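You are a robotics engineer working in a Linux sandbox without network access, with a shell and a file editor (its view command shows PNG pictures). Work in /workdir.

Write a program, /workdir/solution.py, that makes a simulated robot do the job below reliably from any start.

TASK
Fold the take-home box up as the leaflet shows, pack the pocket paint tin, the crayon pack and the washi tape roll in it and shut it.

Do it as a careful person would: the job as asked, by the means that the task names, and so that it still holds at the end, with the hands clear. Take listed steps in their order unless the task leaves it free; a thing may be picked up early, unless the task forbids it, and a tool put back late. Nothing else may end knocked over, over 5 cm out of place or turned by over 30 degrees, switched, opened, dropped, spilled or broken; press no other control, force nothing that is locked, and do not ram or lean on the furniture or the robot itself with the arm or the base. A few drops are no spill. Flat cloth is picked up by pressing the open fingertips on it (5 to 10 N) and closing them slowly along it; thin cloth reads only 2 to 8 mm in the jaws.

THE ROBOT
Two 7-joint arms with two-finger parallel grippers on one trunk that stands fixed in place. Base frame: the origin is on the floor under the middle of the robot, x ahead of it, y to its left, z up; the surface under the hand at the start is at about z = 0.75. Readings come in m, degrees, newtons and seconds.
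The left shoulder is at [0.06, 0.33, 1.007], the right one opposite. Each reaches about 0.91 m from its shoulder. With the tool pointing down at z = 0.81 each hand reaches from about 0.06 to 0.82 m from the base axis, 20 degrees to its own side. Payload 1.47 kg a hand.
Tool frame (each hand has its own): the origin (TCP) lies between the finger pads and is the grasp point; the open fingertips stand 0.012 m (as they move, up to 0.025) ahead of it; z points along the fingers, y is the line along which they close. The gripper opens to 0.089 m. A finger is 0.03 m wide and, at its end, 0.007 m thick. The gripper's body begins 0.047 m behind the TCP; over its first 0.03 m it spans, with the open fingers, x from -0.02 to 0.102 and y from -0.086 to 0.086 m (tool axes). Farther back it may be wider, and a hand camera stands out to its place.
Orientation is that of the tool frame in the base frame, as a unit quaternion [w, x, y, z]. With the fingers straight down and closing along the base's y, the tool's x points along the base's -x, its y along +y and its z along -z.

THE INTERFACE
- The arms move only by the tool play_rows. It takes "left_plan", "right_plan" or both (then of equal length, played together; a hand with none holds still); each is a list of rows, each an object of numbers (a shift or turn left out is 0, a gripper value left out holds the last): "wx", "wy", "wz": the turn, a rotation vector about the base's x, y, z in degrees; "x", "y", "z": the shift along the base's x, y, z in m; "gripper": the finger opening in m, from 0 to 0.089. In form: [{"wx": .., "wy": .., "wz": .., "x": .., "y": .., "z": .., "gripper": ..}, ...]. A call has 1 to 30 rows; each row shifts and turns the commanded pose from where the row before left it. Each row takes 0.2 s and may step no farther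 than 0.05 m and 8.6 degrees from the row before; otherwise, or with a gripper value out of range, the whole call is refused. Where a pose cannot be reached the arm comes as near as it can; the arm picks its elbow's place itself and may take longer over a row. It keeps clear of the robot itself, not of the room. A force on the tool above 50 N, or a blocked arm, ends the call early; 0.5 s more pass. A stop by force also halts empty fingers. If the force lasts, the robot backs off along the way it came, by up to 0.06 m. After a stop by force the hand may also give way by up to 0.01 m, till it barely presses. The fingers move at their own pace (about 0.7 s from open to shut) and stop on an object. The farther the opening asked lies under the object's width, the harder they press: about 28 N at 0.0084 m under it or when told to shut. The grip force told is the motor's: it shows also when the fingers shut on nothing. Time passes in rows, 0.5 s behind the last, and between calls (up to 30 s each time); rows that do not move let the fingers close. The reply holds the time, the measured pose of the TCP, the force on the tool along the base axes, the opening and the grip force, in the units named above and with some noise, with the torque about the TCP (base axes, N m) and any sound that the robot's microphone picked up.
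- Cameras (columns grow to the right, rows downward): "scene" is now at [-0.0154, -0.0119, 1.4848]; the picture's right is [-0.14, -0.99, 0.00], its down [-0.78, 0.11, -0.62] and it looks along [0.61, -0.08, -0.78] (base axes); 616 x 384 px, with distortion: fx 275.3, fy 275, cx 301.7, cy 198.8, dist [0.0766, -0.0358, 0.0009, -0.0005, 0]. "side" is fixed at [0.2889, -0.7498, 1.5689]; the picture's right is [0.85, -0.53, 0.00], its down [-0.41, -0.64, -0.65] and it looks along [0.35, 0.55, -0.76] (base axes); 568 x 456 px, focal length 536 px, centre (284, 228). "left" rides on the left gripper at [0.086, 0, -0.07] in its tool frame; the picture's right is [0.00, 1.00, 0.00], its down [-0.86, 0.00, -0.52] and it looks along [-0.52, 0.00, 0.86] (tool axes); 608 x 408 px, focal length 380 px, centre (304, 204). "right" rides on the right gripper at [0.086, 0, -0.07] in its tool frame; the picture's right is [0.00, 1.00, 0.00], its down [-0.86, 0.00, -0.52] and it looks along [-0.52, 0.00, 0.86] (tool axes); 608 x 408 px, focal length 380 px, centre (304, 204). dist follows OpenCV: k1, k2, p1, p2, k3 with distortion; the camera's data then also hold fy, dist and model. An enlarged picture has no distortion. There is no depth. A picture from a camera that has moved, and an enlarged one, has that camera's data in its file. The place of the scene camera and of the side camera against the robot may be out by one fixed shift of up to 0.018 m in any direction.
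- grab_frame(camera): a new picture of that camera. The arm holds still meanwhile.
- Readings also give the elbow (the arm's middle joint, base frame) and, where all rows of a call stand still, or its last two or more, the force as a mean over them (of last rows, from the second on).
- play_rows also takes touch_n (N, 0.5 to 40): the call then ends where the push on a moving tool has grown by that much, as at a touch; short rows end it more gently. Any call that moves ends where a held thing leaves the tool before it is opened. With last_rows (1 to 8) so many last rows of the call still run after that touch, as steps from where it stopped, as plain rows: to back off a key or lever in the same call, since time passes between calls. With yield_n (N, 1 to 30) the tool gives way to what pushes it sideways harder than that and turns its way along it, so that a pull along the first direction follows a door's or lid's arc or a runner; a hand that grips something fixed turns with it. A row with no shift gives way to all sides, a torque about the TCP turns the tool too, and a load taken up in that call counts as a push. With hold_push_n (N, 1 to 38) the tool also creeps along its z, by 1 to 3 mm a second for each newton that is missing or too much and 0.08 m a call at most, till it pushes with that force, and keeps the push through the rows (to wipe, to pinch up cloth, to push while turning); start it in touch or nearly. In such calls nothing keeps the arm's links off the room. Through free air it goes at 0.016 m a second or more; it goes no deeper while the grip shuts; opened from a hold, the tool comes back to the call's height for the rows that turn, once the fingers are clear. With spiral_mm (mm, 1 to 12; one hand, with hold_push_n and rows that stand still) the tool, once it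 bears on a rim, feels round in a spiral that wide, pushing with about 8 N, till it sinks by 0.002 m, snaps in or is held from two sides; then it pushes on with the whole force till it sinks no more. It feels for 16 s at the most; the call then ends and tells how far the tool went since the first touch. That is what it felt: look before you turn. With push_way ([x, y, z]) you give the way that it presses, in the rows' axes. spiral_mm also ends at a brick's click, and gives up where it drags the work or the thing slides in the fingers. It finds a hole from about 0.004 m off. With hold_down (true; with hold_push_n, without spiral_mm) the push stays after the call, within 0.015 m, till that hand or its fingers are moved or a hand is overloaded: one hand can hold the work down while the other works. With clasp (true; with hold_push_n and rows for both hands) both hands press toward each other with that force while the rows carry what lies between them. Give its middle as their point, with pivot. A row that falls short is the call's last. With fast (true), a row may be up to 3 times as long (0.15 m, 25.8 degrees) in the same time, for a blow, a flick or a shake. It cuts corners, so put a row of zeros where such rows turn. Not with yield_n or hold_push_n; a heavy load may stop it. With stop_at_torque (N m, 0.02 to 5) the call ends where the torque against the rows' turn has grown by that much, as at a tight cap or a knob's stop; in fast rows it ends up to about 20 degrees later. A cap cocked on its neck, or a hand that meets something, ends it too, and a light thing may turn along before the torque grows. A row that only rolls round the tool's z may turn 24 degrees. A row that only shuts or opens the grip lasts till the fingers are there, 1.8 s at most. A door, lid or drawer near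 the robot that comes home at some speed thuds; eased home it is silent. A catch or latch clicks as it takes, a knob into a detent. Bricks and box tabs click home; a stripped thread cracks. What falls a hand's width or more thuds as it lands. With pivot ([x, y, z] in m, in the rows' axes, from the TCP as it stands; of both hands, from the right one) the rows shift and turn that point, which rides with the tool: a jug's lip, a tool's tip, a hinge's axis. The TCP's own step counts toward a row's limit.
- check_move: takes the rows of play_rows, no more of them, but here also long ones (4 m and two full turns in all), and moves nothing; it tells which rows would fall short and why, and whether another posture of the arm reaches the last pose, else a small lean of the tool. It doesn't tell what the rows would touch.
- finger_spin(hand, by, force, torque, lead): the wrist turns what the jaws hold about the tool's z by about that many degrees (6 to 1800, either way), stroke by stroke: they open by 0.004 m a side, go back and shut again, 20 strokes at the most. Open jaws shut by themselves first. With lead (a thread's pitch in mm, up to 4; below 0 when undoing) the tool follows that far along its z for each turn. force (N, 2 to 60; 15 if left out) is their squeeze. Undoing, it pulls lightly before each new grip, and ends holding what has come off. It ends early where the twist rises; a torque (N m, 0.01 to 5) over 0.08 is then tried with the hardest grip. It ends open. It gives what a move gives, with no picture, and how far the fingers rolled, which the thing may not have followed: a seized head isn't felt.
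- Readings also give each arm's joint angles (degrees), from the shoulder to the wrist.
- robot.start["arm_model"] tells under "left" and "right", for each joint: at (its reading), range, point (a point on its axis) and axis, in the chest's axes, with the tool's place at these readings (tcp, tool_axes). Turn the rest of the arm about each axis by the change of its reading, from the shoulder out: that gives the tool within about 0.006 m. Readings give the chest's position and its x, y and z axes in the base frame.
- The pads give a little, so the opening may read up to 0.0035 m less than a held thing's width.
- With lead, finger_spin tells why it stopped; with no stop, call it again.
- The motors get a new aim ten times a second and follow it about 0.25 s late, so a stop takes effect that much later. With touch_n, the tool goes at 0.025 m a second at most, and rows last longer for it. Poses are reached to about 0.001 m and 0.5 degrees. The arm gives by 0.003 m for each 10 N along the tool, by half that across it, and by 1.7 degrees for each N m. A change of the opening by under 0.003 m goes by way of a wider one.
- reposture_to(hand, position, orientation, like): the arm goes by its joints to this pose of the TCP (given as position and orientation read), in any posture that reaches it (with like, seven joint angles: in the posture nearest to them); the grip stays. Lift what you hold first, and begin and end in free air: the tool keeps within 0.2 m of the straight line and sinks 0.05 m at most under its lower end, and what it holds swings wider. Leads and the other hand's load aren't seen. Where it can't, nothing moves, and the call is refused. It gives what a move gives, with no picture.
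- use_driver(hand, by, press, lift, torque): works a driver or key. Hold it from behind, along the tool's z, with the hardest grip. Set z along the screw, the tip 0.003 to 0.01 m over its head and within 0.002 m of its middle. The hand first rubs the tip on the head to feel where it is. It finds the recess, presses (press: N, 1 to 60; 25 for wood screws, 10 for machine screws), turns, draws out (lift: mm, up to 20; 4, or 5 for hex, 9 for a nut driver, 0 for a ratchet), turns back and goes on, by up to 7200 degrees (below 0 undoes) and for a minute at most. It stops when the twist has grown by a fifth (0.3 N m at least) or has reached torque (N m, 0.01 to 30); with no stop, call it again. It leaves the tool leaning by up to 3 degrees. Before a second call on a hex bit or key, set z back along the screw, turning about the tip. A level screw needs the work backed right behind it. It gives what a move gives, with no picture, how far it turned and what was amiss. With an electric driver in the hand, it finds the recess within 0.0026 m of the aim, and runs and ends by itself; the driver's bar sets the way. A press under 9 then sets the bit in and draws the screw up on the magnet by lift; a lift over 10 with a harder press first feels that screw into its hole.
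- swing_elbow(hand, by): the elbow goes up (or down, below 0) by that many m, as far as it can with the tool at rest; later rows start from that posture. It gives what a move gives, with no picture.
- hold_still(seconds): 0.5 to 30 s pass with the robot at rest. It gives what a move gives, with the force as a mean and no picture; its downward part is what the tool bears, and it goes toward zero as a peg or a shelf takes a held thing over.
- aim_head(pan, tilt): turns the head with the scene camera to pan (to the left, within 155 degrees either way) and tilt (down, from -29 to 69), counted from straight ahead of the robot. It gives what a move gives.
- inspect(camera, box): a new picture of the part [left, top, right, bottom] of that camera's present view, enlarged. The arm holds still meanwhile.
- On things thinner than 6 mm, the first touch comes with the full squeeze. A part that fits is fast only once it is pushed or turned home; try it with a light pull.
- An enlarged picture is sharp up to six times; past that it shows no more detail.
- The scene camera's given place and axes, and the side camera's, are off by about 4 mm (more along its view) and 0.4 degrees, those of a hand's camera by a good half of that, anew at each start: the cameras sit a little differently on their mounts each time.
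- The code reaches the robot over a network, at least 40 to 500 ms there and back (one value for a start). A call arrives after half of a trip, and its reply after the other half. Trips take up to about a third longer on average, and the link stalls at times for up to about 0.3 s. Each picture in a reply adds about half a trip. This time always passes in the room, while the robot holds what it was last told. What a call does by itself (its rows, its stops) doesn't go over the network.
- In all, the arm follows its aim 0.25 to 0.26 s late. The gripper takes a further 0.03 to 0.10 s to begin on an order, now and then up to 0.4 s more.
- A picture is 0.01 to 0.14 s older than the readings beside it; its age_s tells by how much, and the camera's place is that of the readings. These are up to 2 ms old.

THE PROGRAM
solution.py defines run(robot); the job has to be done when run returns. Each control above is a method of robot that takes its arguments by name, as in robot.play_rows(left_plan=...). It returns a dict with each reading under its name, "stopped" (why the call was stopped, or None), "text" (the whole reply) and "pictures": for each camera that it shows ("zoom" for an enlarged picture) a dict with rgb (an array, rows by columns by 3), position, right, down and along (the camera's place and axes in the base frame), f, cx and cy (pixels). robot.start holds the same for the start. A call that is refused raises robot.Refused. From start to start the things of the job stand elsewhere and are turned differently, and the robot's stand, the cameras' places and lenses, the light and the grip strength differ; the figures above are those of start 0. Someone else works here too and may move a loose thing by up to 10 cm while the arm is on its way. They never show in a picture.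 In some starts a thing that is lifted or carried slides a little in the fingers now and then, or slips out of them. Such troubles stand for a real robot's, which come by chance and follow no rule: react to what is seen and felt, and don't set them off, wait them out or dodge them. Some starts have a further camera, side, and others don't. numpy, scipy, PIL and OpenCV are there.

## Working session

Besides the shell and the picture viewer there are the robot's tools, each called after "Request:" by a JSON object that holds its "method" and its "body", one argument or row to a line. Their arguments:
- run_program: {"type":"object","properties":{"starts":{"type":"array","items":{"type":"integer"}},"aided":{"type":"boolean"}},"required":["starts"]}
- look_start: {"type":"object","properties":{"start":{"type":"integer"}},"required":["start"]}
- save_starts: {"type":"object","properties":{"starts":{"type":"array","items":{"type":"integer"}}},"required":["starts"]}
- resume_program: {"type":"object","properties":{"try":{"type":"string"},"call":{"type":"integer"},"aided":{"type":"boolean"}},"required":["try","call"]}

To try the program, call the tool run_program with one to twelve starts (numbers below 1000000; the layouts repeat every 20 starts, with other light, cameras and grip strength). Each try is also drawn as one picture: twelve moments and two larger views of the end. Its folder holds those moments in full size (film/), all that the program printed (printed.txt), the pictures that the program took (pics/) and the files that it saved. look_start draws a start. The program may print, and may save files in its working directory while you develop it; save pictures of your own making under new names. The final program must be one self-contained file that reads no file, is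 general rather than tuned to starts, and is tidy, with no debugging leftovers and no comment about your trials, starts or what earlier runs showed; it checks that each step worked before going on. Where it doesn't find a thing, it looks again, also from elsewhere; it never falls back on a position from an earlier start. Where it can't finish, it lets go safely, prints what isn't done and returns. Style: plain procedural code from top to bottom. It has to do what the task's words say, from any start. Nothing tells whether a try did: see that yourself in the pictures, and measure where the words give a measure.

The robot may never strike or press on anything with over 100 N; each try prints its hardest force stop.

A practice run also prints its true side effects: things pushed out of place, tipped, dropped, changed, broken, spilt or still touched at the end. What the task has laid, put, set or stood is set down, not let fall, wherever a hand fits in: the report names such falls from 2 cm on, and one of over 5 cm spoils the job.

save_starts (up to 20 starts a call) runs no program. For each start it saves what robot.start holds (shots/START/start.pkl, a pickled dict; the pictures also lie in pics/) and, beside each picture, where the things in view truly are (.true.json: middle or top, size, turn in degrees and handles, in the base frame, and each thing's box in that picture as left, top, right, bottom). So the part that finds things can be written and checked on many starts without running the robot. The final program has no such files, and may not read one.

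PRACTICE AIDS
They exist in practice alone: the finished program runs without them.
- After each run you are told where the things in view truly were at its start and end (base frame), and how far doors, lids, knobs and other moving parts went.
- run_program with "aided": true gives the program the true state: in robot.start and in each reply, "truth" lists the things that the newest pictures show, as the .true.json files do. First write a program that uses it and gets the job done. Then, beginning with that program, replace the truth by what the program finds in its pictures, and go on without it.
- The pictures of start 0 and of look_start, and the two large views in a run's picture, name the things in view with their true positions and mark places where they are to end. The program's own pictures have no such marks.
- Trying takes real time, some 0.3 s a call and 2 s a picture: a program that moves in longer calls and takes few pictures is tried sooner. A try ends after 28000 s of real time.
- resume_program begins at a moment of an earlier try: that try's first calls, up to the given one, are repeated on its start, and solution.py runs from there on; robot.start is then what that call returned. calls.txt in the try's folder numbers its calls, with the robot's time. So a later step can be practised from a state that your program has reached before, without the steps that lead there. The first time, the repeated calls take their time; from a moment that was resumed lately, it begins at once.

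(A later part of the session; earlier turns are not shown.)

```bash
cd /workdir; ls; wc -l src/*.py; cat src/a_head.py src/b_motion.py
```

```text
dev
pics
runs
shots
solution.py
src
start0
  105 src/a_head.py
  183 src/b_motion.py
  276 src/c_see.py
  135 src/d_survey.py
  106 src/e_items.py
  219 src/f_fold.py
  185 src/g_lid.py
   53 src/z_run.py
 1262 total
"""Fold the take-home box, pack the paint tin, the crayons and the tape roll in it, and shut it.

Lengths are in mm and angles in degrees. Box coordinates start on the table under the middle of
the box's base: x points away from the robot, y toward the front wall, z up. Creased card springs
back by nearly half, so every crease is bent well past the angle at which it is to rest.
"""
import re

import cv2
import numpy as np
from scipy.ndimage import map_coordinates
from scipy.spatial.transform import Rotation

TABLE = 750.0
DOWN = np.diag([-1.0, 1.0, -1.0])
SHOULDER = {'left': np.array([60.0, 330.0, 1007.0]), 'right': np.array([60.0, -330.0, 1007.0])}
STOW = {'left': np.array([330.0, 430.0, 1040.0]), 'right': np.array([330.0, -500.0, 1040.0])}
STOW_YAW = {'left': 140.0, 'right': -140.0}
JOINT_STIFFNESS = np.array([550.0, 780.0, 1200.0, 2000.0, 260.0, 220.0, 70.0])
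SIDE = {-1: 'near', 1: 'far'}
END = {-1: 'back', 1: 'front'}


def both_halves(points):
    return points + [(-x, y) for x, y in reversed(points)]


# Each panel of the flat blank: the panel it hangs on, a point of its crease, the way it extends, its outline.
PANELS = {
    'base': (None, (0, 0), (0, 1), both_halves([(81.4, -86.6), (81.4, 86.6)])),
    'front wall': ('base', (0, 86.6), (0, 1), both_halves([(83, 86.6), (83, 139.7)])),
    'wall top': ('front wall', (0, 139.7), (0, 1), both_halves([(79, 139.7), (79, 146.6)])),
    'inner wall': ('wall top', (0, 146.6), (0, 1),
                   both_halves([(79, 146.6), (76, 198), (62, 198), (61, 201), (29, 201), (28, 198)])),
    'back wall': ('base', (0, -86.6), (0, -1), both_halves([(81.4, -86.6), (81.4, -139.4)])),
    'lid': ('back wall', (0, -139.4), (0, -1), both_halves([(77, -139.4), (77, -302.5)])),
    'flap': ('lid', (0, -302.5), (0, -1), both_halves([(72, -302.5), (61, -347)])),
}
for s in SIDE:
    PANELS[f'{SIDE[s]} side'] = ('base', (s * 81.4, 0), (s, 0), [
        (s * x, y) for x, y in ((81.4, -83.3), (134.8, -83.3), (134.8, 83.3), (81.4, 83.3))])
    PANELS[f'{SIDE[s]} wing'] = ('lid', (s * 77, 0), (s, 0), [
        (s * x, y) for x, y in ((77, -146), (83, -147), (93, -153), (101, -162), (110, -176), (122, -195),
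                                (122, -278), (77, -296))])
    for e in END:
        PANELS[f'{SIDE[s]} {END[e]} ear'] = (f'{SIDE[s]} side', (0, e * 83.3), (0, e), [
            (s * x, e * y) for x, y in ((85, 83.3), (133, 83.3), (133, 123), (123, 143), (85, 143))])

# Each item: length, width, height, and its place in the box.
ITEMS = {
    'paint tin': (80, 50, 18, (-30, -32)),
    'crayon pack': (90, 42, 18, (32, -27)),
    'tape roll': (46, 46, 19, (-18, 42)),
}

link = {}   # the robot, its latest readings and a picture that gives the scene camera's view
aim = {}    # the commanded pose of each hand
model = {}  # the box's place, the angle of each crease and the mounting errors of the cameras


# ---------------------------------------------------------------- geometry

def sin(angle):
    return np.sin(np.radians(angle))


def cos(angle):
    return np.cos(np.radians(angle))


def turn(axis, angle):
    return Rotation.from_rotvec(np.array(axis, float) * angle, degrees=True).as_matrix()


def rx(angle):
    return turn((1, 0, 0), angle)


def ry(angle):
    return turn((0, 1, 0), angle)


def rz(angle):
    return turn((0, 0, 1), angle)


def from_box(point):
    return np.array([model['x'], model['y'], TABLE]) + np.asarray(point, float) @ rz(model['yaw']).T


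def to_box(point):
    return (point - np.array([model['x'], model['y'], TABLE])) @ rz(model['yaw'])


def panel_frames(state):
    """The turn and shift that take each panel's flat outline to its place in the base frame."""
    frames = {'base': (rz(state['yaw']), np.array([state['x'], state['y'], TABLE + 1.5]))}
    for name, (parent, crease, way, _) in PANELS.items():
        if parent:
            rotation, shift = frames[parent]
            fold, pivot = turn((way[1], -way[0], 0), state[name]), np.array([*crease, 0.0])
            frames[name] = (rotation @ fold, shift + rotation @ (pivot - fold @ pivot))
    return frames


# ---------------------------------------------------------------- moving the arms

def call(control, **arguments):
    reply = getattr(link['robot'], control)(**arguments)
    if 'left_position' in reply:
        link['now'] = reply
    return reply


def pose(hand):
    w, x, y, z = link['now'][hand + '_orientation']
    return np.array(link['now'][hand + '_position']) * 1000, Rotation.from_quat([x, y, z, w]).as_matrix()


def opening(hand):
    return link['now'][hand + '_grip_width'] * 1000


def force(hand):
    """The force on the tool in box axes."""
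    return np.array(link['now'][hand + '_contact_force']) @ rz(model['yaw'])


def finger_length(gap):
    """How far the fingertips stand ahead of the TCP at this opening."""
    return np.sqrt(55.0 ** 2 - (gap / 2 - 8.985) ** 2) - 30.04


def tips(point, rotation, gap=0.0, edge=0.0):
    """The waypoint that puts the fingertips at a point of the box; edge moves that spot along the tool's x."""
    rotation = rz(model['yaw']) @ rotation
    return from_box(point) - rotation @ [edge, 0, finger_length(gap)], rotation, gap


def tips_now(hand):
    position, rotation = pose(hand)
    return to_box(position + rotation[:, 2] * finger_length(opening(hand)))


def split(start, waypoints, step, swing):
    """Poses along straight lines through the waypoints, at most one step and one swing apart."""
    position, rotation = start
    poses = []
    for goal, goal_rotation, gap in waypoints:
        change = Rotation.from_matrix(goal_rotation @ rotation.T).as_rotvec(degrees=True)
        count = max(1, int(np.ceil(max(np.linalg.norm(goal - position) / step, np.linalg.norm(change) / swing))))
        poses += [(position + (goal - position) * i / count, turn(change, i / count) @ rotation, gap)
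                  for i in range(1, count + 1)]
        position, rotation = goal, goal_rotation
    return poses


def move(hand, waypoints, step=40, swing=8, **options):
    """Move through waypoints (position, rotation, opening). Tells 'done', 'touched' or 'lost' (a held thing)."""
    poses, outcome = split(aim[hand], waypoints, step, swing), 'done'
    while poses:
        poses = split(aim[hand], poses[:1], 45, 8.3) + poses[1:]
        position, rotation = aim[hand]
        rows = []
        for goal, goal_rotation, gap in poses[:30]:
            change = Rotation.from_matrix(goal_rotation @ rotation.T).as_rotvec(degrees=True)
            rows.append(dict(zip(('x', 'y', 'z', 'wx', 'wy', 'wz'), map(float, [*(goal - position) / 1000, *change]))))
            if gap is not None and gap != link.get(hand + ' gap'):
                rows[-1]['gripper'] = float(gap) / 1000
                link[hand + ' gap'] = gap
            position, rotation = goal, goal_rotation
        reply = call('play_rows', **{hand + '_plan': rows}, **options)
        stopped = reply['stopped'] or ''
        if not stopped and 'out of reach' not in reply['text']:
            aim[hand], poses = (position, rotation), poses[30:]
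            continue
        link[hand + ' gap'] = None
        aim.update({name: pose(name) for name in aim})
        if 'as much as was asked' in stopped:
            return 'touched'
        if 'held thing left' not in stopped:
            raise RuntimeError(f'the {hand} hand could not go on: {stopped or "out of reach"}')
        poses, outcome = poses[int(re.search(r'row (\d+)', stopped).group(1)) - 1:], 'lost'
    return outcome


def grip(hand, gap):
    call('play_rows', **{hand + '_plan': [{'gripper': gap / 1000}]})
    link[hand + ' gap'] = gap


def shifted(hand, shift, gap=None):
    """The waypoint that lies by a shift in base axes from the commanded pose."""
    return aim[hand][0] + shift, aim[hand][1], gap


def settle(hand):
    """Let the hand come to rest in free air and count further moves from where it truly is."""
    call('play_rows', **{hand + '_plan': [{'x': 0.0}] * 2})
    aim[hand] = pose(hand)


def rise(hand, height):
    """Raise the fingertips to this height over the table; this also ends a hold."""
    aim[hand] = pose(hand)
    if tips_now(hand)[2] < height - 5:
        move(hand, [shifted(hand, [0, 0, height - tips_now(hand)[2]])])
    settle(hand)


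def halfway(hand, position):
    return np.array([*(position + STOW[hand])[:2] / 2, max(position[2], TABLE + 250)])


def stow(hand):
    """Raise the hand, take it aside and give the arm a plain posture with the wrist in mid range."""
    rotation = rz(STOW_YAW[hand]) @ DOWN
    if np.linalg.norm(pose(hand)[0] - STOW[hand]) < 10:
        return
    rise(hand, 120)
    move(hand, [(halfway(hand, aim[hand][0]), aim[hand][1], None), (STOW[hand], rotation, None)], step=45)
    grip(hand, 0)
    offset = STOW[hand] - SHOULDER[hand]
    bearing = np.degrees(np.arctan2(offset[1], offset[0]))
    sense = -1 if hand == 'left' else 1
    x, y, z, w = Rotation.from_matrix(rotation).as_quat()
    call('reposture_to', hand=hand, position=(STOW[hand] / 1000).tolist(), orientation=[w, x, y, z],
         like=[sense * bearing, -35, 0, 130, 0, 85, sense * (bearing - STOW_YAW[hand]) - 180])
    aim[hand] = pose(hand)


def approach(hand, waypoints):
    """Come in from the stowed place, turning the tool on the first half of the way."""
    position, rotation, gap = waypoints[0]
    move(hand, [(halfway(hand, position), rotation, gap), *waypoints], step=45)


def press(hand, newtons, shift=(0, 0)):
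    """Press straight down and keep pressing, with a small shift in box axes."""
    x, y, _ = rz(model['yaw']) @ [*shift, 0] / 3000
    reply = call('play_rows', **{hand + '_plan': [{'x': float(x), 'y': float(y)}] * 3 + [{'x': 0.0}] * 2},
                 hold_push_n=newtons, push_way=[0, 0, -1], hold_down=True)
    aim[hand] = pose(hand)
    return reply


def brace(hand, newtons, sideways=(0, 0)):
    """Set the holding hand's push, and its sideways force against what the other hand is about to do."""
    for _ in range(3):
        miss = force(hand)[:2] - sideways
        if np.linalg.norm(miss) < 2.5 and abs(force(hand)[2] - newtons) < 4:
            break
        if press(hand, newtons, np.clip(miss * 0.45, -6, 6))['stopped']:
            press(hand, newtons - 4)
            break
    if force(hand)[2] < newtons / 2:
        raise RuntimeError(f'the {hand} hand does not hold the box down')


def hold(hand, y, rotation, newtons, sideways=(0, 0), gap=0.0):
    """Hold the box down by its base, and see where it lies under the hand."""
    if force(hand)[2] < 8 or np.linalg.norm(tips_now(hand)[:2] - [0, y]) > 12:
        stow(hand)
        look()
        approach(hand, [tips((0, y, 120), rotation, gap), tips((0, y, 12 + gap / 15), rotation, gap)])
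        if move(hand, [tips((0, y, -3), rotation, gap)], touch_n=3) != 'touched':
            raise RuntimeError('the base was not felt')
        press(hand, newtons)
    brace(hand, newtons, sideways)
    look()
    if np.linalg.norm(tips_now(hand)[:2] - [0, y]) > 16:
        raise RuntimeError('the box was moved')


def compliance(hand):
    """How far the fingertips give way to a force in this posture, in mm per N along the box's axes."""
    arm = link['robot'].start['arm_model'][hand]
    points, axes = np.array(arm['point']), np.array(arm['axis'])
    tip = np.array(arm['tcp']) + 0.024 * np.array(arm['tool_axes'])[2]
    for j, angle in enumerate(link['now'][hand + '_joint angles']):
        rotation = turn(axes[j], angle - arm['at'][j])
        tip = points[j] + rotation @ (tip - points[j])
        points[j + 1:] = points[j] + (points[j + 1:] - points[j]) @ rotation.T
        axes[j + 1:] = axes[j + 1:] @ rotation.T
    levers = (np.cross(axes, tip - points) @ rz(model['yaw'])).T
    return levers / JOINT_STIFFNESS @ levers.T * 1000
```

```bash
cd /workdir; cat src/f_fold.py src/g_lid.py src/z_run.py
```

```text
# ---------------------------------------------------------------- folding the tray

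def edge_pose(yaw, way, crease, out, height):
    """Shut fingers, narrow side first, whose leading edge is this far out from a crease and this high."""
    way, upright = np.array([*way, 0.0]), rz(yaw) @ DOWN
    rotation = turn(np.cross(way, [0, 0, 1]), 2) @ upright
    return tips(np.array([*crease, height]) + way * out, rotation, 0, -15 * np.sign(upright[:, 0] @ way))


def prise(hand, yaw, way, crease, length, push, angles, curl=0.0):
    """Push hard on a flat panel's cut edge and carry it up by friction, so that a finger will fit under it.

    The edge follows its arc through the angles; a strip of several panels curls by some mm per degree."""
    outward, up = np.array([*way, 0]), np.array([0, 0, 1])

    def edge(out, height):
        return edge_pose(yaw, way, crease, out, height)

    def load(angle):
        bend = 200 / length * min(1, angle / 14)
        return outward * (push * cos(angle) + bend * sin(angle)) + up * (push * sin(angle) - bend * cos(angle))

    approach(hand, [edge(length + 9, 90), edge(length + 9, 6)])
    move(hand, [edge(length + 9, -1), edge(length - 4, -1)], step=4)
    give = compliance(hand)
    for _ in range(5):
        miss = load(0) + 3 * up - force(hand)
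        if abs(miss @ outward) < 1.5 and abs(miss[2]) < 2:
            break
        move(hand, [shifted(hand, rz(model['yaw']) @ np.clip(-give @ miss, -4, 4))], step=2)
    if force(hand) @ outward < push / 2:
        raise RuntimeError('the edge was not felt')
    shifts = [(length - curl * angle) * (outward * cos(angle) + up * sin(angle)) - length * outward
              - give @ (load(angle) - load(0) - 3 * up * min(1, angle / 10)) for angle in angles]
    move(hand, [shifted(hand, rz(model['yaw']) @ shift) for shift in shifts], step=10)
    move(hand, [edge(length + 12, length * sin(angles[-1]) * 0.8)], step=15)


def fold_side(s):
    """Fold a side up: prise it off the table, get a finger behind it and press it far over onto the base."""
    name = f'{SIDE[s]} side'

    def edge(x, height):
        return edge_pose(180, (s, 0), (0, -40), x, height)

    link['shapes'] = [{name: angle, **{f'{SIDE[s]} {end} ear': np.clip(1.8 * (66 - angle), -45, 0) for end in END.values()}}
                      for angle in range(0, 96, 5)]
    hold('left', 50, rx(-25) @ rz(180) @ DOWN, 28, (-s * 7, 0))
    if model[name] < 9:
        prise('right', 180, (s, 0), (s * 81.4, 35), 53.4, 15, range(3, 46, 3))
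        move('right', [edge(150, 25)])
        look([{name: angle} for angle in range(0, 51, 4)])
        if model[name] < 9:
            raise RuntimeError(f'the {name} did not come up')
    else:
        approach('right', [edge(146, 90)])
    move('right', [edge(143, 25), edge(143, 3)])
    move('right', [edge(x, z) for x, z in ((129, 3), (124, 10), (119, 18), (110, 27), (97, 34), (81, 38), (55, 40),
                                           (36, 38), (18, 21))], step=7)
    for _ in range(3):
        if tips_now('right')[2] > 26 and force('right')[2] < 32:
            depth = min(1.5 * (tips_now('right')[2] - 24.5), 6)
            move('right', [shifted('right', rz(model['yaw']) @ [-s * depth / 2, 0, -depth])], step=3)
    move('right', [edge(24, 45), edge(60, 58), edge(100, 70), edge(110, 110)], step=15)
    stow('right')
    look(link['shapes'])
    if model[name] < 74:
        raise RuntimeError(f'the {name} does not stand')


def slide_box():
    """Take the box by its standing near side and slide it to the work pose."""
    for hand in aim:
        stow(hand)
    look()
    if (np.abs(link['work'] - box_pose()) < (12, 15, 3)).all():
        return
    rotation = rz(-90) @ DOWN
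    approach('right', [tips((-85, -30, 100), rotation, 34), tips((-85, -30, 26), rotation, 34)])
    move('right', [tips((-83, -30, 26), rotation)])
    grip('right', 0)
    if opening('right') < 1.5:
        raise RuntimeError('the near side is not in the fingers')
    track = []
    for state in np.linspace(box_pose(), link['work'], 8)[1:]:
        model.update(zip(('x', 'y', 'yaw'), state))
        track.append(tips((-81.4, -30, 26), rotation))
    move('right', track, step=12, swing=4)
    grip('right', 30)
    stow('right')
    look()
    if (np.abs(link['work'] - box_pose()) > (15, 20, 5)).any():
        raise RuntimeError('the box did not come along')


def fold_ear(hand, s, e, squeeze):
    """Sweep an ear into the box with one finger and pinch it toward its side to set the crease."""
    name, rotation = f'{SIDE[s]} {END[e]} ear', rz(90 * e) @ DOWN

    def finger(x, y, gap, z=22):
        return tips((s * (x + gap / 2), e * y, z), rotation, gap)

    link['shapes'] = [{name: angle} for angle in range(-40, 116, 5)]
    move(hand, [finger(80, 150, 10, 110), finger(140, 105, 10, 110), finger(140, 105, 10)])
    move(hand, [finger(112, 115, 20), finger(90, 122, 35), finger(60, 122, 50), finger(36, 110, 62), finger(34, 75, 64),
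                finger(43, 53, 80 - squeeze)], step=12)
    move(hand, [finger(83 - squeeze / 2 - gap / 2, 53, gap) for gap in (48, 36, 26, squeeze, squeeze)])
    move(hand, [finger(14, 53, 82)], step=8)
    move(hand, [finger(14, 53, 82, 110), tips((0, e * 190, 130), rotation, 50)])
    look(link['shapes'])
    if model[name] < 65:
        raise RuntimeError(f'the {name} did not stay in')


def fold_ears(e):
    """Fold in the two ears at one end. The back ears must rest square, or they would jam the back wall."""
    hand, holder = ('right', 'left') if e < 0 else ('left', 'right')
    stow(hand)
    hold(holder, 50 if e < 0 else -40, rx(25 * e) @ rz(180) @ DOWN, 14)
    approach(hand, [tips((0, e * 190, 130), rz(90 * e) @ DOWN, 50)])
    for s in SIDE:
        if model[f'{SIDE[s]} {END[e]} ear'] < 65:
            fold_ear(hand, s, e, 17 if e < 0 else 22)
    stow(hand)


def front_pose(y, z, lean, gap=0.0):
    """The left hand leaning over the front, with the inner face of its leading fingertip at (y, z)."""
    return tips((0, y + gap / 2 * cos(lean), z - gap / 2 * sin(lean)), rx(-lean) @ rz(180) @ DOWN, gap)


def front_arc(angle, lean, radius, gap=0.0):
    return front_pose(86.6 + radius * cos(angle), 1.5 + radius * sin(angle), lean, gap)


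def front_span(y, z, outer_y, outer_z):
    """Open fingers, one at (y, z) over the inner wall and the other on the front wall's outside."""
    return front_pose(y, z, np.degrees(np.arctan2(z - outer_z, outer_y - y)), np.hypot(z - outer_z, outer_y - y))


def front_shape(front, top, inner):
    return {'front wall': front, 'wall top': top, 'inner wall': inner}


def front_bend():
    return model['wall top'] + model['inner wall']


def bend_front():
    """Scoop the flat front up, crease it at the wall's top and then at its foot."""
    if model['front wall'] + front_bend() < 8:
        prise('left', 90, (0, 1), (0, 86.6), 111.4, 12, (2, 4, 6, 8, 10, 12, *range(15, 56, 3)), curl=0.2)
        move('left', [front_pose(215, 50, 35)], step=20)
        look([front_shape(a / 8, a, a / 8) for a in range(0, 40, 4)])
        if model['front wall'] + front_bend() < 8:
            raise RuntimeError('the front did not come up')
    else:
        approach('left', [front_pose(215, 90, 35)])
    if front_bend() < 52:
        move('left', [front_pose(212, 5, 20)])
        move('left', [front_pose(*spot) for spot in ((199, 5, 20), (197, 13, 20), (193, 22, 20), (187, 30, 20),
                                                     (179, 36, 20), (168, 40, 20))], step=4)
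        move('left', [front_pose(150, 41, 10), front_pose(132, 39, 0), front_pose(120, 32, 0)], step=5)
        move('left', [front_pose(135, 42, 5), front_pose(160, 42, 25), front_pose(185, 42, 40)], step=12)
        look([front_shape(a, b, 5) for a in range(0, 31, 6) for b in range(10, 80, 8)])
        if front_bend() < 52:
            raise RuntimeError('the top of the front wall is not creased')
    if model['front wall'] < 28:
        move('left', [front_pose(180, 30, 45), front_pose(160, 7, 50)], step=12)
        move('left', [front_arc(*spot) for spot in ((5, 50, 61), (20, 50, 59), (40, 48, 57), (60, 42, 55), (78, 35, 54))],
             step=6)
        move('left', [front_arc(55, 42, 60), front_pose(155, 50, 45)], step=12)
        look([front_shape(a, b, 5) for a in range(8, 56, 6) for b in range(46, 80, 8)])
        if model['front wall'] < 28:
            raise RuntimeError('the front wall did not come up')


def roll_front():
    """Roll the inner wall over the ears, with the front wall still leaning out so that it does not trap them."""
    move('left', [front_pose(140, 66, 50, 46)], step=20)
    move('left', [front_arc(angle, 50, 73, 46) for angle in (65, 82, 99)], step=8)
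    for span in ((68, 65, 106, 40), (67, 52, 106, 36), (67, 45, 105, 32), (68, 54, 106, 36), (66, 42, 103, 31),
                 (62, 36, 98, 27), (57, 30, 93, 24), (55, 21, 89, 19)):
        move('left', [front_span(*span)], step=3)
    if tips_now('left')[2] > 30:
        raise RuntimeError('the inner wall is caught on an ear')
    move('left', [front_span(55, 12, 88, 12), front_span(54, 6, 88, 6)], step=3)
    for gap in (28, 20, 12, 4):
        move('left', [front_pose(88 - gap, 6, 0, gap)], step=3)
    move('left', [front_pose(83, 6, 0)], step=3)
    if not 7 < opening('left') < 12:
        raise RuntimeError('the inner wall does not lie against the ears')
    move('left', [front_pose(72, 6, 0, 22)], step=5)
    move('left', [front_pose(72, 80, 0, 22)])


def fold_front():
    """Raise the front wall, roll the inner wall over the ears and press until its tabs click into the base."""
    locked = {**front_shape(90, 90, 90), **{f'{SIDE[s]} {part}': 90 for s in SIDE for part in ('side', 'front ear')}}
    link['shapes'] = [locked, *(front_shape(0, b, 0) for b in (0, 10, 20, 30)),
                      *(front_shape(a, b, c) for a in (15, 25, 45) for b in (35, 50) for c in (5, 25, 45, 60))]
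    stow('left')
    hold('right', -40, rx(25) @ rz(180) @ DOWN, 24, (0, -3))
    if model['front wall'] < 80:
        bend_front()
        roll_front()
    else:
        approach('left', [front_pose(83, 110, 0)])
    move('left', [front_pose(82, 80, 0), front_pose(82, 64, 0)])
    move('left', [front_pose(82, 50, 0)], touch_n=4)
    for newtons in (22, 30):
        press('left', newtons)
    height = tips_now('left')[2]
    stow('left')
    look(link['shapes'])
    if model['front wall'] < 84 or height > 56.8:
        raise RuntimeError('the tabs are not in their slots')


# ---------------------------------------------------------------- folding the lid and shutting it

def lid_point(back, lid, along, off=0.0):
    """The (y, z) of a spot along the lid and off its inner face, for these angles of back wall and lid."""
    slope = back + lid
    return (-86.6 - 52.8 * cos(back) - along * cos(slope) + off * sin(slope),
            1.5 + 52.8 * sin(back) + along * sin(slope) + off * cos(slope))


def slanted(y, z, dip, gap=0.0):
    """The right hand pointing at the box from behind, dipping by an angle, its lower fingertip at (y, z)."""
    return tips((0, y + gap / 2 * sin(dip), z + gap / 2 * cos(dip)), rx(90 - dip) @ rz(180) @ DOWN, gap)


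def lid_slope(along=130):
    """The angle at which the lid stands open, as seen from the foot of the back wall."""
    y, z = lid_point(model['back wall'], model['lid'], along)
    return np.degrees(np.arctan2(z - 1.5, -86.6 - y))


def open_lid_shapes():
    return [{'back wall': slope * 0.7, 'lid': slope * 0.3} for slope in range(0, 70, 3)]


def hold_for_lid():
    stow('right')
    hold('left', -20, rx(-20) @ rz(270) @ DOWN, 30, gap=58)


def raise_back():
    """Scoop the lid up, take it by the flap and swing it upright, which creases the foot of the back wall."""
    def at(slope, dip, gap, radius=236):
        return slanted(*lid_point(slope, 0, radius - 52.8, -2), dip, gap)

    link['shapes'] = open_lid_shapes()
    hold_for_lid()
    if lid_slope(205) < 3:
        prise('right', -90, (0, -1), (0, -86.6), 260.4, 12, (*range(1, 7), *range(8, 36, 2)), curl=0.1)
        move('right', [slanted(-420, 110, 45, 75)], step=20)
        look([{'lid': angle} for angle in range(0, 20, 2)])
        if lid_slope(205) < 3:
            raise RuntimeError('the lid did not come up')
    else:
        approach('right', [slanted(-420, 110, 45, 75)])
    move('right', [slanted(-410, 6, 45, 75)])
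    move('right', [slanted(-325, 6, 45, 75), *(at(slope, 45, 75) for slope in (10, 20, 30, 40))], step=20)
    move('right', [at(40, 45, gap) for gap in (55, 35, 15, 4)])
    grip('right', 0)
    if opening('right') < 1.5:
        raise RuntimeError('the flap is not in the fingers')
    move('right', [at(40, 43, 0, 249)], step=4)
    move('right', [at(slope, slope + 1, 0, 251) for slope in (50, 60, 70, 80, 87, 92, 80, 65, 50, 38)], step=20)
    grip('right', 40)
    move('right', [shifted('right', -aim['right'][1][:, 2] * 70)])
    stow('right')
    look(link['shapes'])
    if lid_slope() < 22:
        raise RuntimeError('the back wall fell flat again')


def wing_pose(s, slope, along, out, up, pitch, splay, gap, edge=0.0):
    """The right hand at a wing: its tips along the lid, out from the wing's crease and up from the lid's face.

    The jaws close at right angles to a wing that stands at pitch; the fingers point down the crease, splayed."""
    down_crease, face = np.array([0, cos(slope), -sin(slope)]), np.array([0, sin(slope), cos(slope)])
    across = cos(pitch) * np.array([s, 0, 0]) + sin(pitch) * face
    z = cos(splay) * down_crease - sin(splay) * across
    x = s * (sin(splay) * down_crease + cos(splay) * across)
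    point = np.array([s * (77 + out), -86.6, 1.5]) - along * down_crease + up * face
    return tips(point, np.stack([x, np.cross(z, x), z], 1), gap, -s * edge)


def fold_wing(s):
    """Twist a wing up between the fingers, then pinch it nearly flat onto the lid so that it rests square."""
    name = f'{SIDE[s]} wing'
    link['shapes'] = [{name: angle} for angle in (92, 67, *range(0, 85, 10))]
    hold_for_lid()
    rest = lid_slope()

    def fork(angle, splay, gap, slope=rest, along=161, radius=22, up=0):
        return wing_pose(s, slope, along, radius * cos(angle), radius * sin(angle) + up, angle, splay, gap)

    def jaws(out, up, pitch, splay, gap, slope=rest, along=160):
        return wing_pose(s, slope, along, out - gap / 2 * sin(pitch), up + gap / 2 * cos(pitch), pitch, splay, gap, 15)

    if model[name] < 55:
        start = model[name]
        approach('right', [fork(start, 12, 70, along=240, radius=32, up=90), fork(start, 12, 70, along=230, radius=32),
                           fork(start, 15, 70)])
        move('right', [fork(start, 15, 5)])
        grip('right', 5)
        move('right', [fork(angle, min(45, 15 + angle / 3), 5, min(50, rest + angle / 2.5))
                       for angle in (15, 30, 45, 60, 75, 90, 105, 118, 130) if angle > start], step=10, swing=5)
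        move('right', [fork(110, 45, 5, 45), fork(90, 45, 5, 40), fork(72, 40, 5)], swing=6)
        move('right', [fork(72, 40, 30)])
        move('right', [fork(72, 40, 30, along=210, radius=80), jaws(35, 20, 20, 10, 38, along=200)])
        look([{name: angle} for angle in (67, *range(0, 60, 10))])
        if model[name] < 55:
            raise RuntimeError(f'the {name} did not come up')
    else:
        approach('right', [jaws(35, 110, 20, 10, 38, along=200), jaws(35, 20, 20, 10, 38, along=200)])
    lifted = rest + 15
    move('right', [jaws(30, -30, -25, 10, 38, along=170), jaws(-3, -25, -25, 10, 38)])
    move('right', [jaws(-3, -2, -25, 12, 38), jaws(-3, -2, -25, 15, 38, lifted)], step=15)
    move('right', [jaws(-12, -2, -5, 22, 35, lifted), jaws(-36, -2, 0, 30, 35, lifted)], step=5, swing=4)
    move('right', [jaws(-36, -2, 0, 30, 12, lifted)], step=3)
    grip('right', 12)
    move('right', [jaws(-36, -2, 0, 30, gap, lifted) for gap in (30, 50, 70)])
    move('right', [jaws(-36, -2, 0, 30, 70, rest + 3), jaws(12, -6, 0, 20, 70, along=170),
                   jaws(15, -6, 0, 15, 70, along=260)], step=20)
    stow('right')
    look([{name: angle} for angle in (92, *range(50, 85, 5))])
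    if model[name] < 83:
        raise RuntimeError(f'the {name} does not stand square')


def fold_flap():
    """Twist the flap in, but only so far that it stays springy: its push on the front wall keeps the lid shut."""
    link['shapes'] = [{'flap': angle} for angle in range(0, 81, 5)]
    hold_for_lid()
    rest, start = lid_slope(163), model['flap']
    lead = model['back wall'] + model['lid'] - rest

    def fork(slope, angle, gap=5, twist=5, radius=22):
        y, z = lid_point(slope, 0, 163.1)
        dip = slope + angle
        return slanted(y - radius * cos(dip) - gap / 2 * sin(dip), z + radius * sin(dip) - gap / 2 * cos(dip),
                       dip + twist, gap)

    start += lead
    approach('right', [fork(rest, start, 70, 0, 90), fork(rest, start, 70, 0)])
    move('right', [fork(rest, start, 5, 0)])
    grip('right', 5)
    move('right', [fork(slope, angle) for slope, angle in ((rest, start + 15), (32, 60), (27, 80), (22, 100), (20, 112))],
         step=12)
    move('right', [fork(25, 90, twist=0), fork(rest, 62, twist=0)])
    move('right', [fork(rest, 62, 30, 0), fork(rest, 62, 30, 0, 100), slanted(-330, 270, 80, 30)])
    stow('right')
    look(link['shapes'])
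    if model['flap'] < 40:
        raise RuntimeError('the flap did not stay bent')


def shut_lid():
    """Push the lid over while the left hand stops the box, tuck the flap in behind the front wall, press it home."""
    def corner(slope):
        y, z = lid_point(slope, 0, 165)
        return slanted(y - 8, z - 30, 80)

    def clamp(ajar, gap=80, least_dip=40):
        """One finger on the lid, which is ajar by an angle, and the other behind the back wall."""
        y, z = lid_point(88, 92 - ajar, 70, -2)
        dip = max(least_dip, np.degrees(np.arcsin(np.clip((y + 89.5) / gap, -1, 1)))) if gap > 70 else least_dip
        return slanted(y - gap * sin(dip), z - gap * cos(dip), dip, gap)

    def pusher(y, z, lean=0):
        return tips((0, y, z), rx(-lean) @ rz(270) @ DOWN, 80, -15)

    link['shapes'] = [{'back wall': back, 'lid': lid} for back in range(20, 91, 10) for lid in range(5, 96, 10)]
    for hand in aim:
        stow(hand)
    look()
    approach('left', [pusher(125, 120, 35), pusher(113, 43, 35), pusher(89, 43, 35)])
    first = min(lid_slope(163) - 5, 80)
    approach('right', [slanted(-330, 260, 80), slanted(-330, corner(first)[0][2] - TABLE - 30, 80), corner(first)])
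    move('right', [corner(slope) for slope in np.linspace(first, 90, 7)], step=15)
    move('right', [slanted(*lid_point(84, 16, 125, -5), 65), clamp(70, 0, 50),
                   *(clamp(66, gap, 42) for gap in (20, 40, 60, 80))], step=12)
    move('right', [clamp(ajar) for ajar in (60, 52, 45, 38, 30, 22)], step=8)
    model.update({'back wall': 90, 'lid': 67})
    look()
    move('left', [pusher(110, 60, 25), pusher(118, 74)], step=15)
    move('left', [pusher(102, 72), pusher(92, 65), pusher(82, 60), pusher(72, 59)], step=4)
    move('right', [clamp(ajar) for ajar in (17, 12, 9)], step=3)
    move('left', [pusher(95, 62), pusher(95, 110), pusher(35, 110), pusher(35, 85)], step=20)
    move('left', [pusher(35, 56)], step=4, touch_n=12)
    rise('left', 120)
    move('right', [shifted('right', -aim['right'][1][:, 2] * 100)], step=20)
    for hand in aim:
        stow(hand)
    look([{'back wall': 88, 'lid': angle, 'flap': 87} for angle in range(92, 30, -4)])
    if model['back wall'] + model['lid'] < 174:
        raise RuntimeError('the lid did not stay shut')


# ---------------------------------------------------------------- the job

STEPS = [
    ('find the blank', find_blank, ()),
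    ('make room', make_room, ()),
    ('fold the near side', fold_side, (-1,)),
    ('slide the box within reach', slide_box, ()),
    ('fold the far side', fold_side, (1,)),
    ('fold the back ears', fold_ears, (-1,)),
    ('fold the front ears', fold_ears, (1,)),
    ('fold and lock the front wall', fold_front, ()),
    ('raise the back wall', raise_back, ()),
    ('fold the near wing', fold_wing, (-1,)),
    ('fold the far wing', fold_wing, (1,)),
    ('fold the flap', fold_flap, ()),
    ('pack the items', pack, ()),
    ('shut the lid', shut_lid, ()),
]


def let_go():
    """Open whatever the fingers hold and take both hands clear."""
    for hand in aim:
        for _ in range(3):
            try:
                if opening(hand) > 1.5:
                    grip(hand, min(opening(hand) + 30, 89))
                stow(hand)
                break
            except (RuntimeError, link['robot'].Refused) as trouble:
                print(f'Clearing the {hand} hand: {trouble}.')


def run(robot):
    link.update(robot=robot, now=robot.start)
    aim.update({hand: pose(hand) for hand in SHOULDER})
    model.update({name: 0.0 for name in PANELS}, x=500.0, y=-100.0, yaw=0.0)
    model.update({(camera, i): 0.0 for camera in ('scene', 'right') for i in range(6)})
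    for number, (title, step, arguments) in enumerate(STEPS):
        link['shapes'] = []
        for attempt in range(4):
            try:
                if attempt and link['shapes']:
                    look(link['shapes'])
                step(*arguments)
                break
            except (RuntimeError, robot.Refused) as trouble:
                print(f'Could not {title}: {trouble}.')
                let_go()
        else:
            print('Not done: ' + ', '.join(title for title, _, _ in STEPS[number:]) + '.')
            return
    print('The box is folded, packed and shut.')
```

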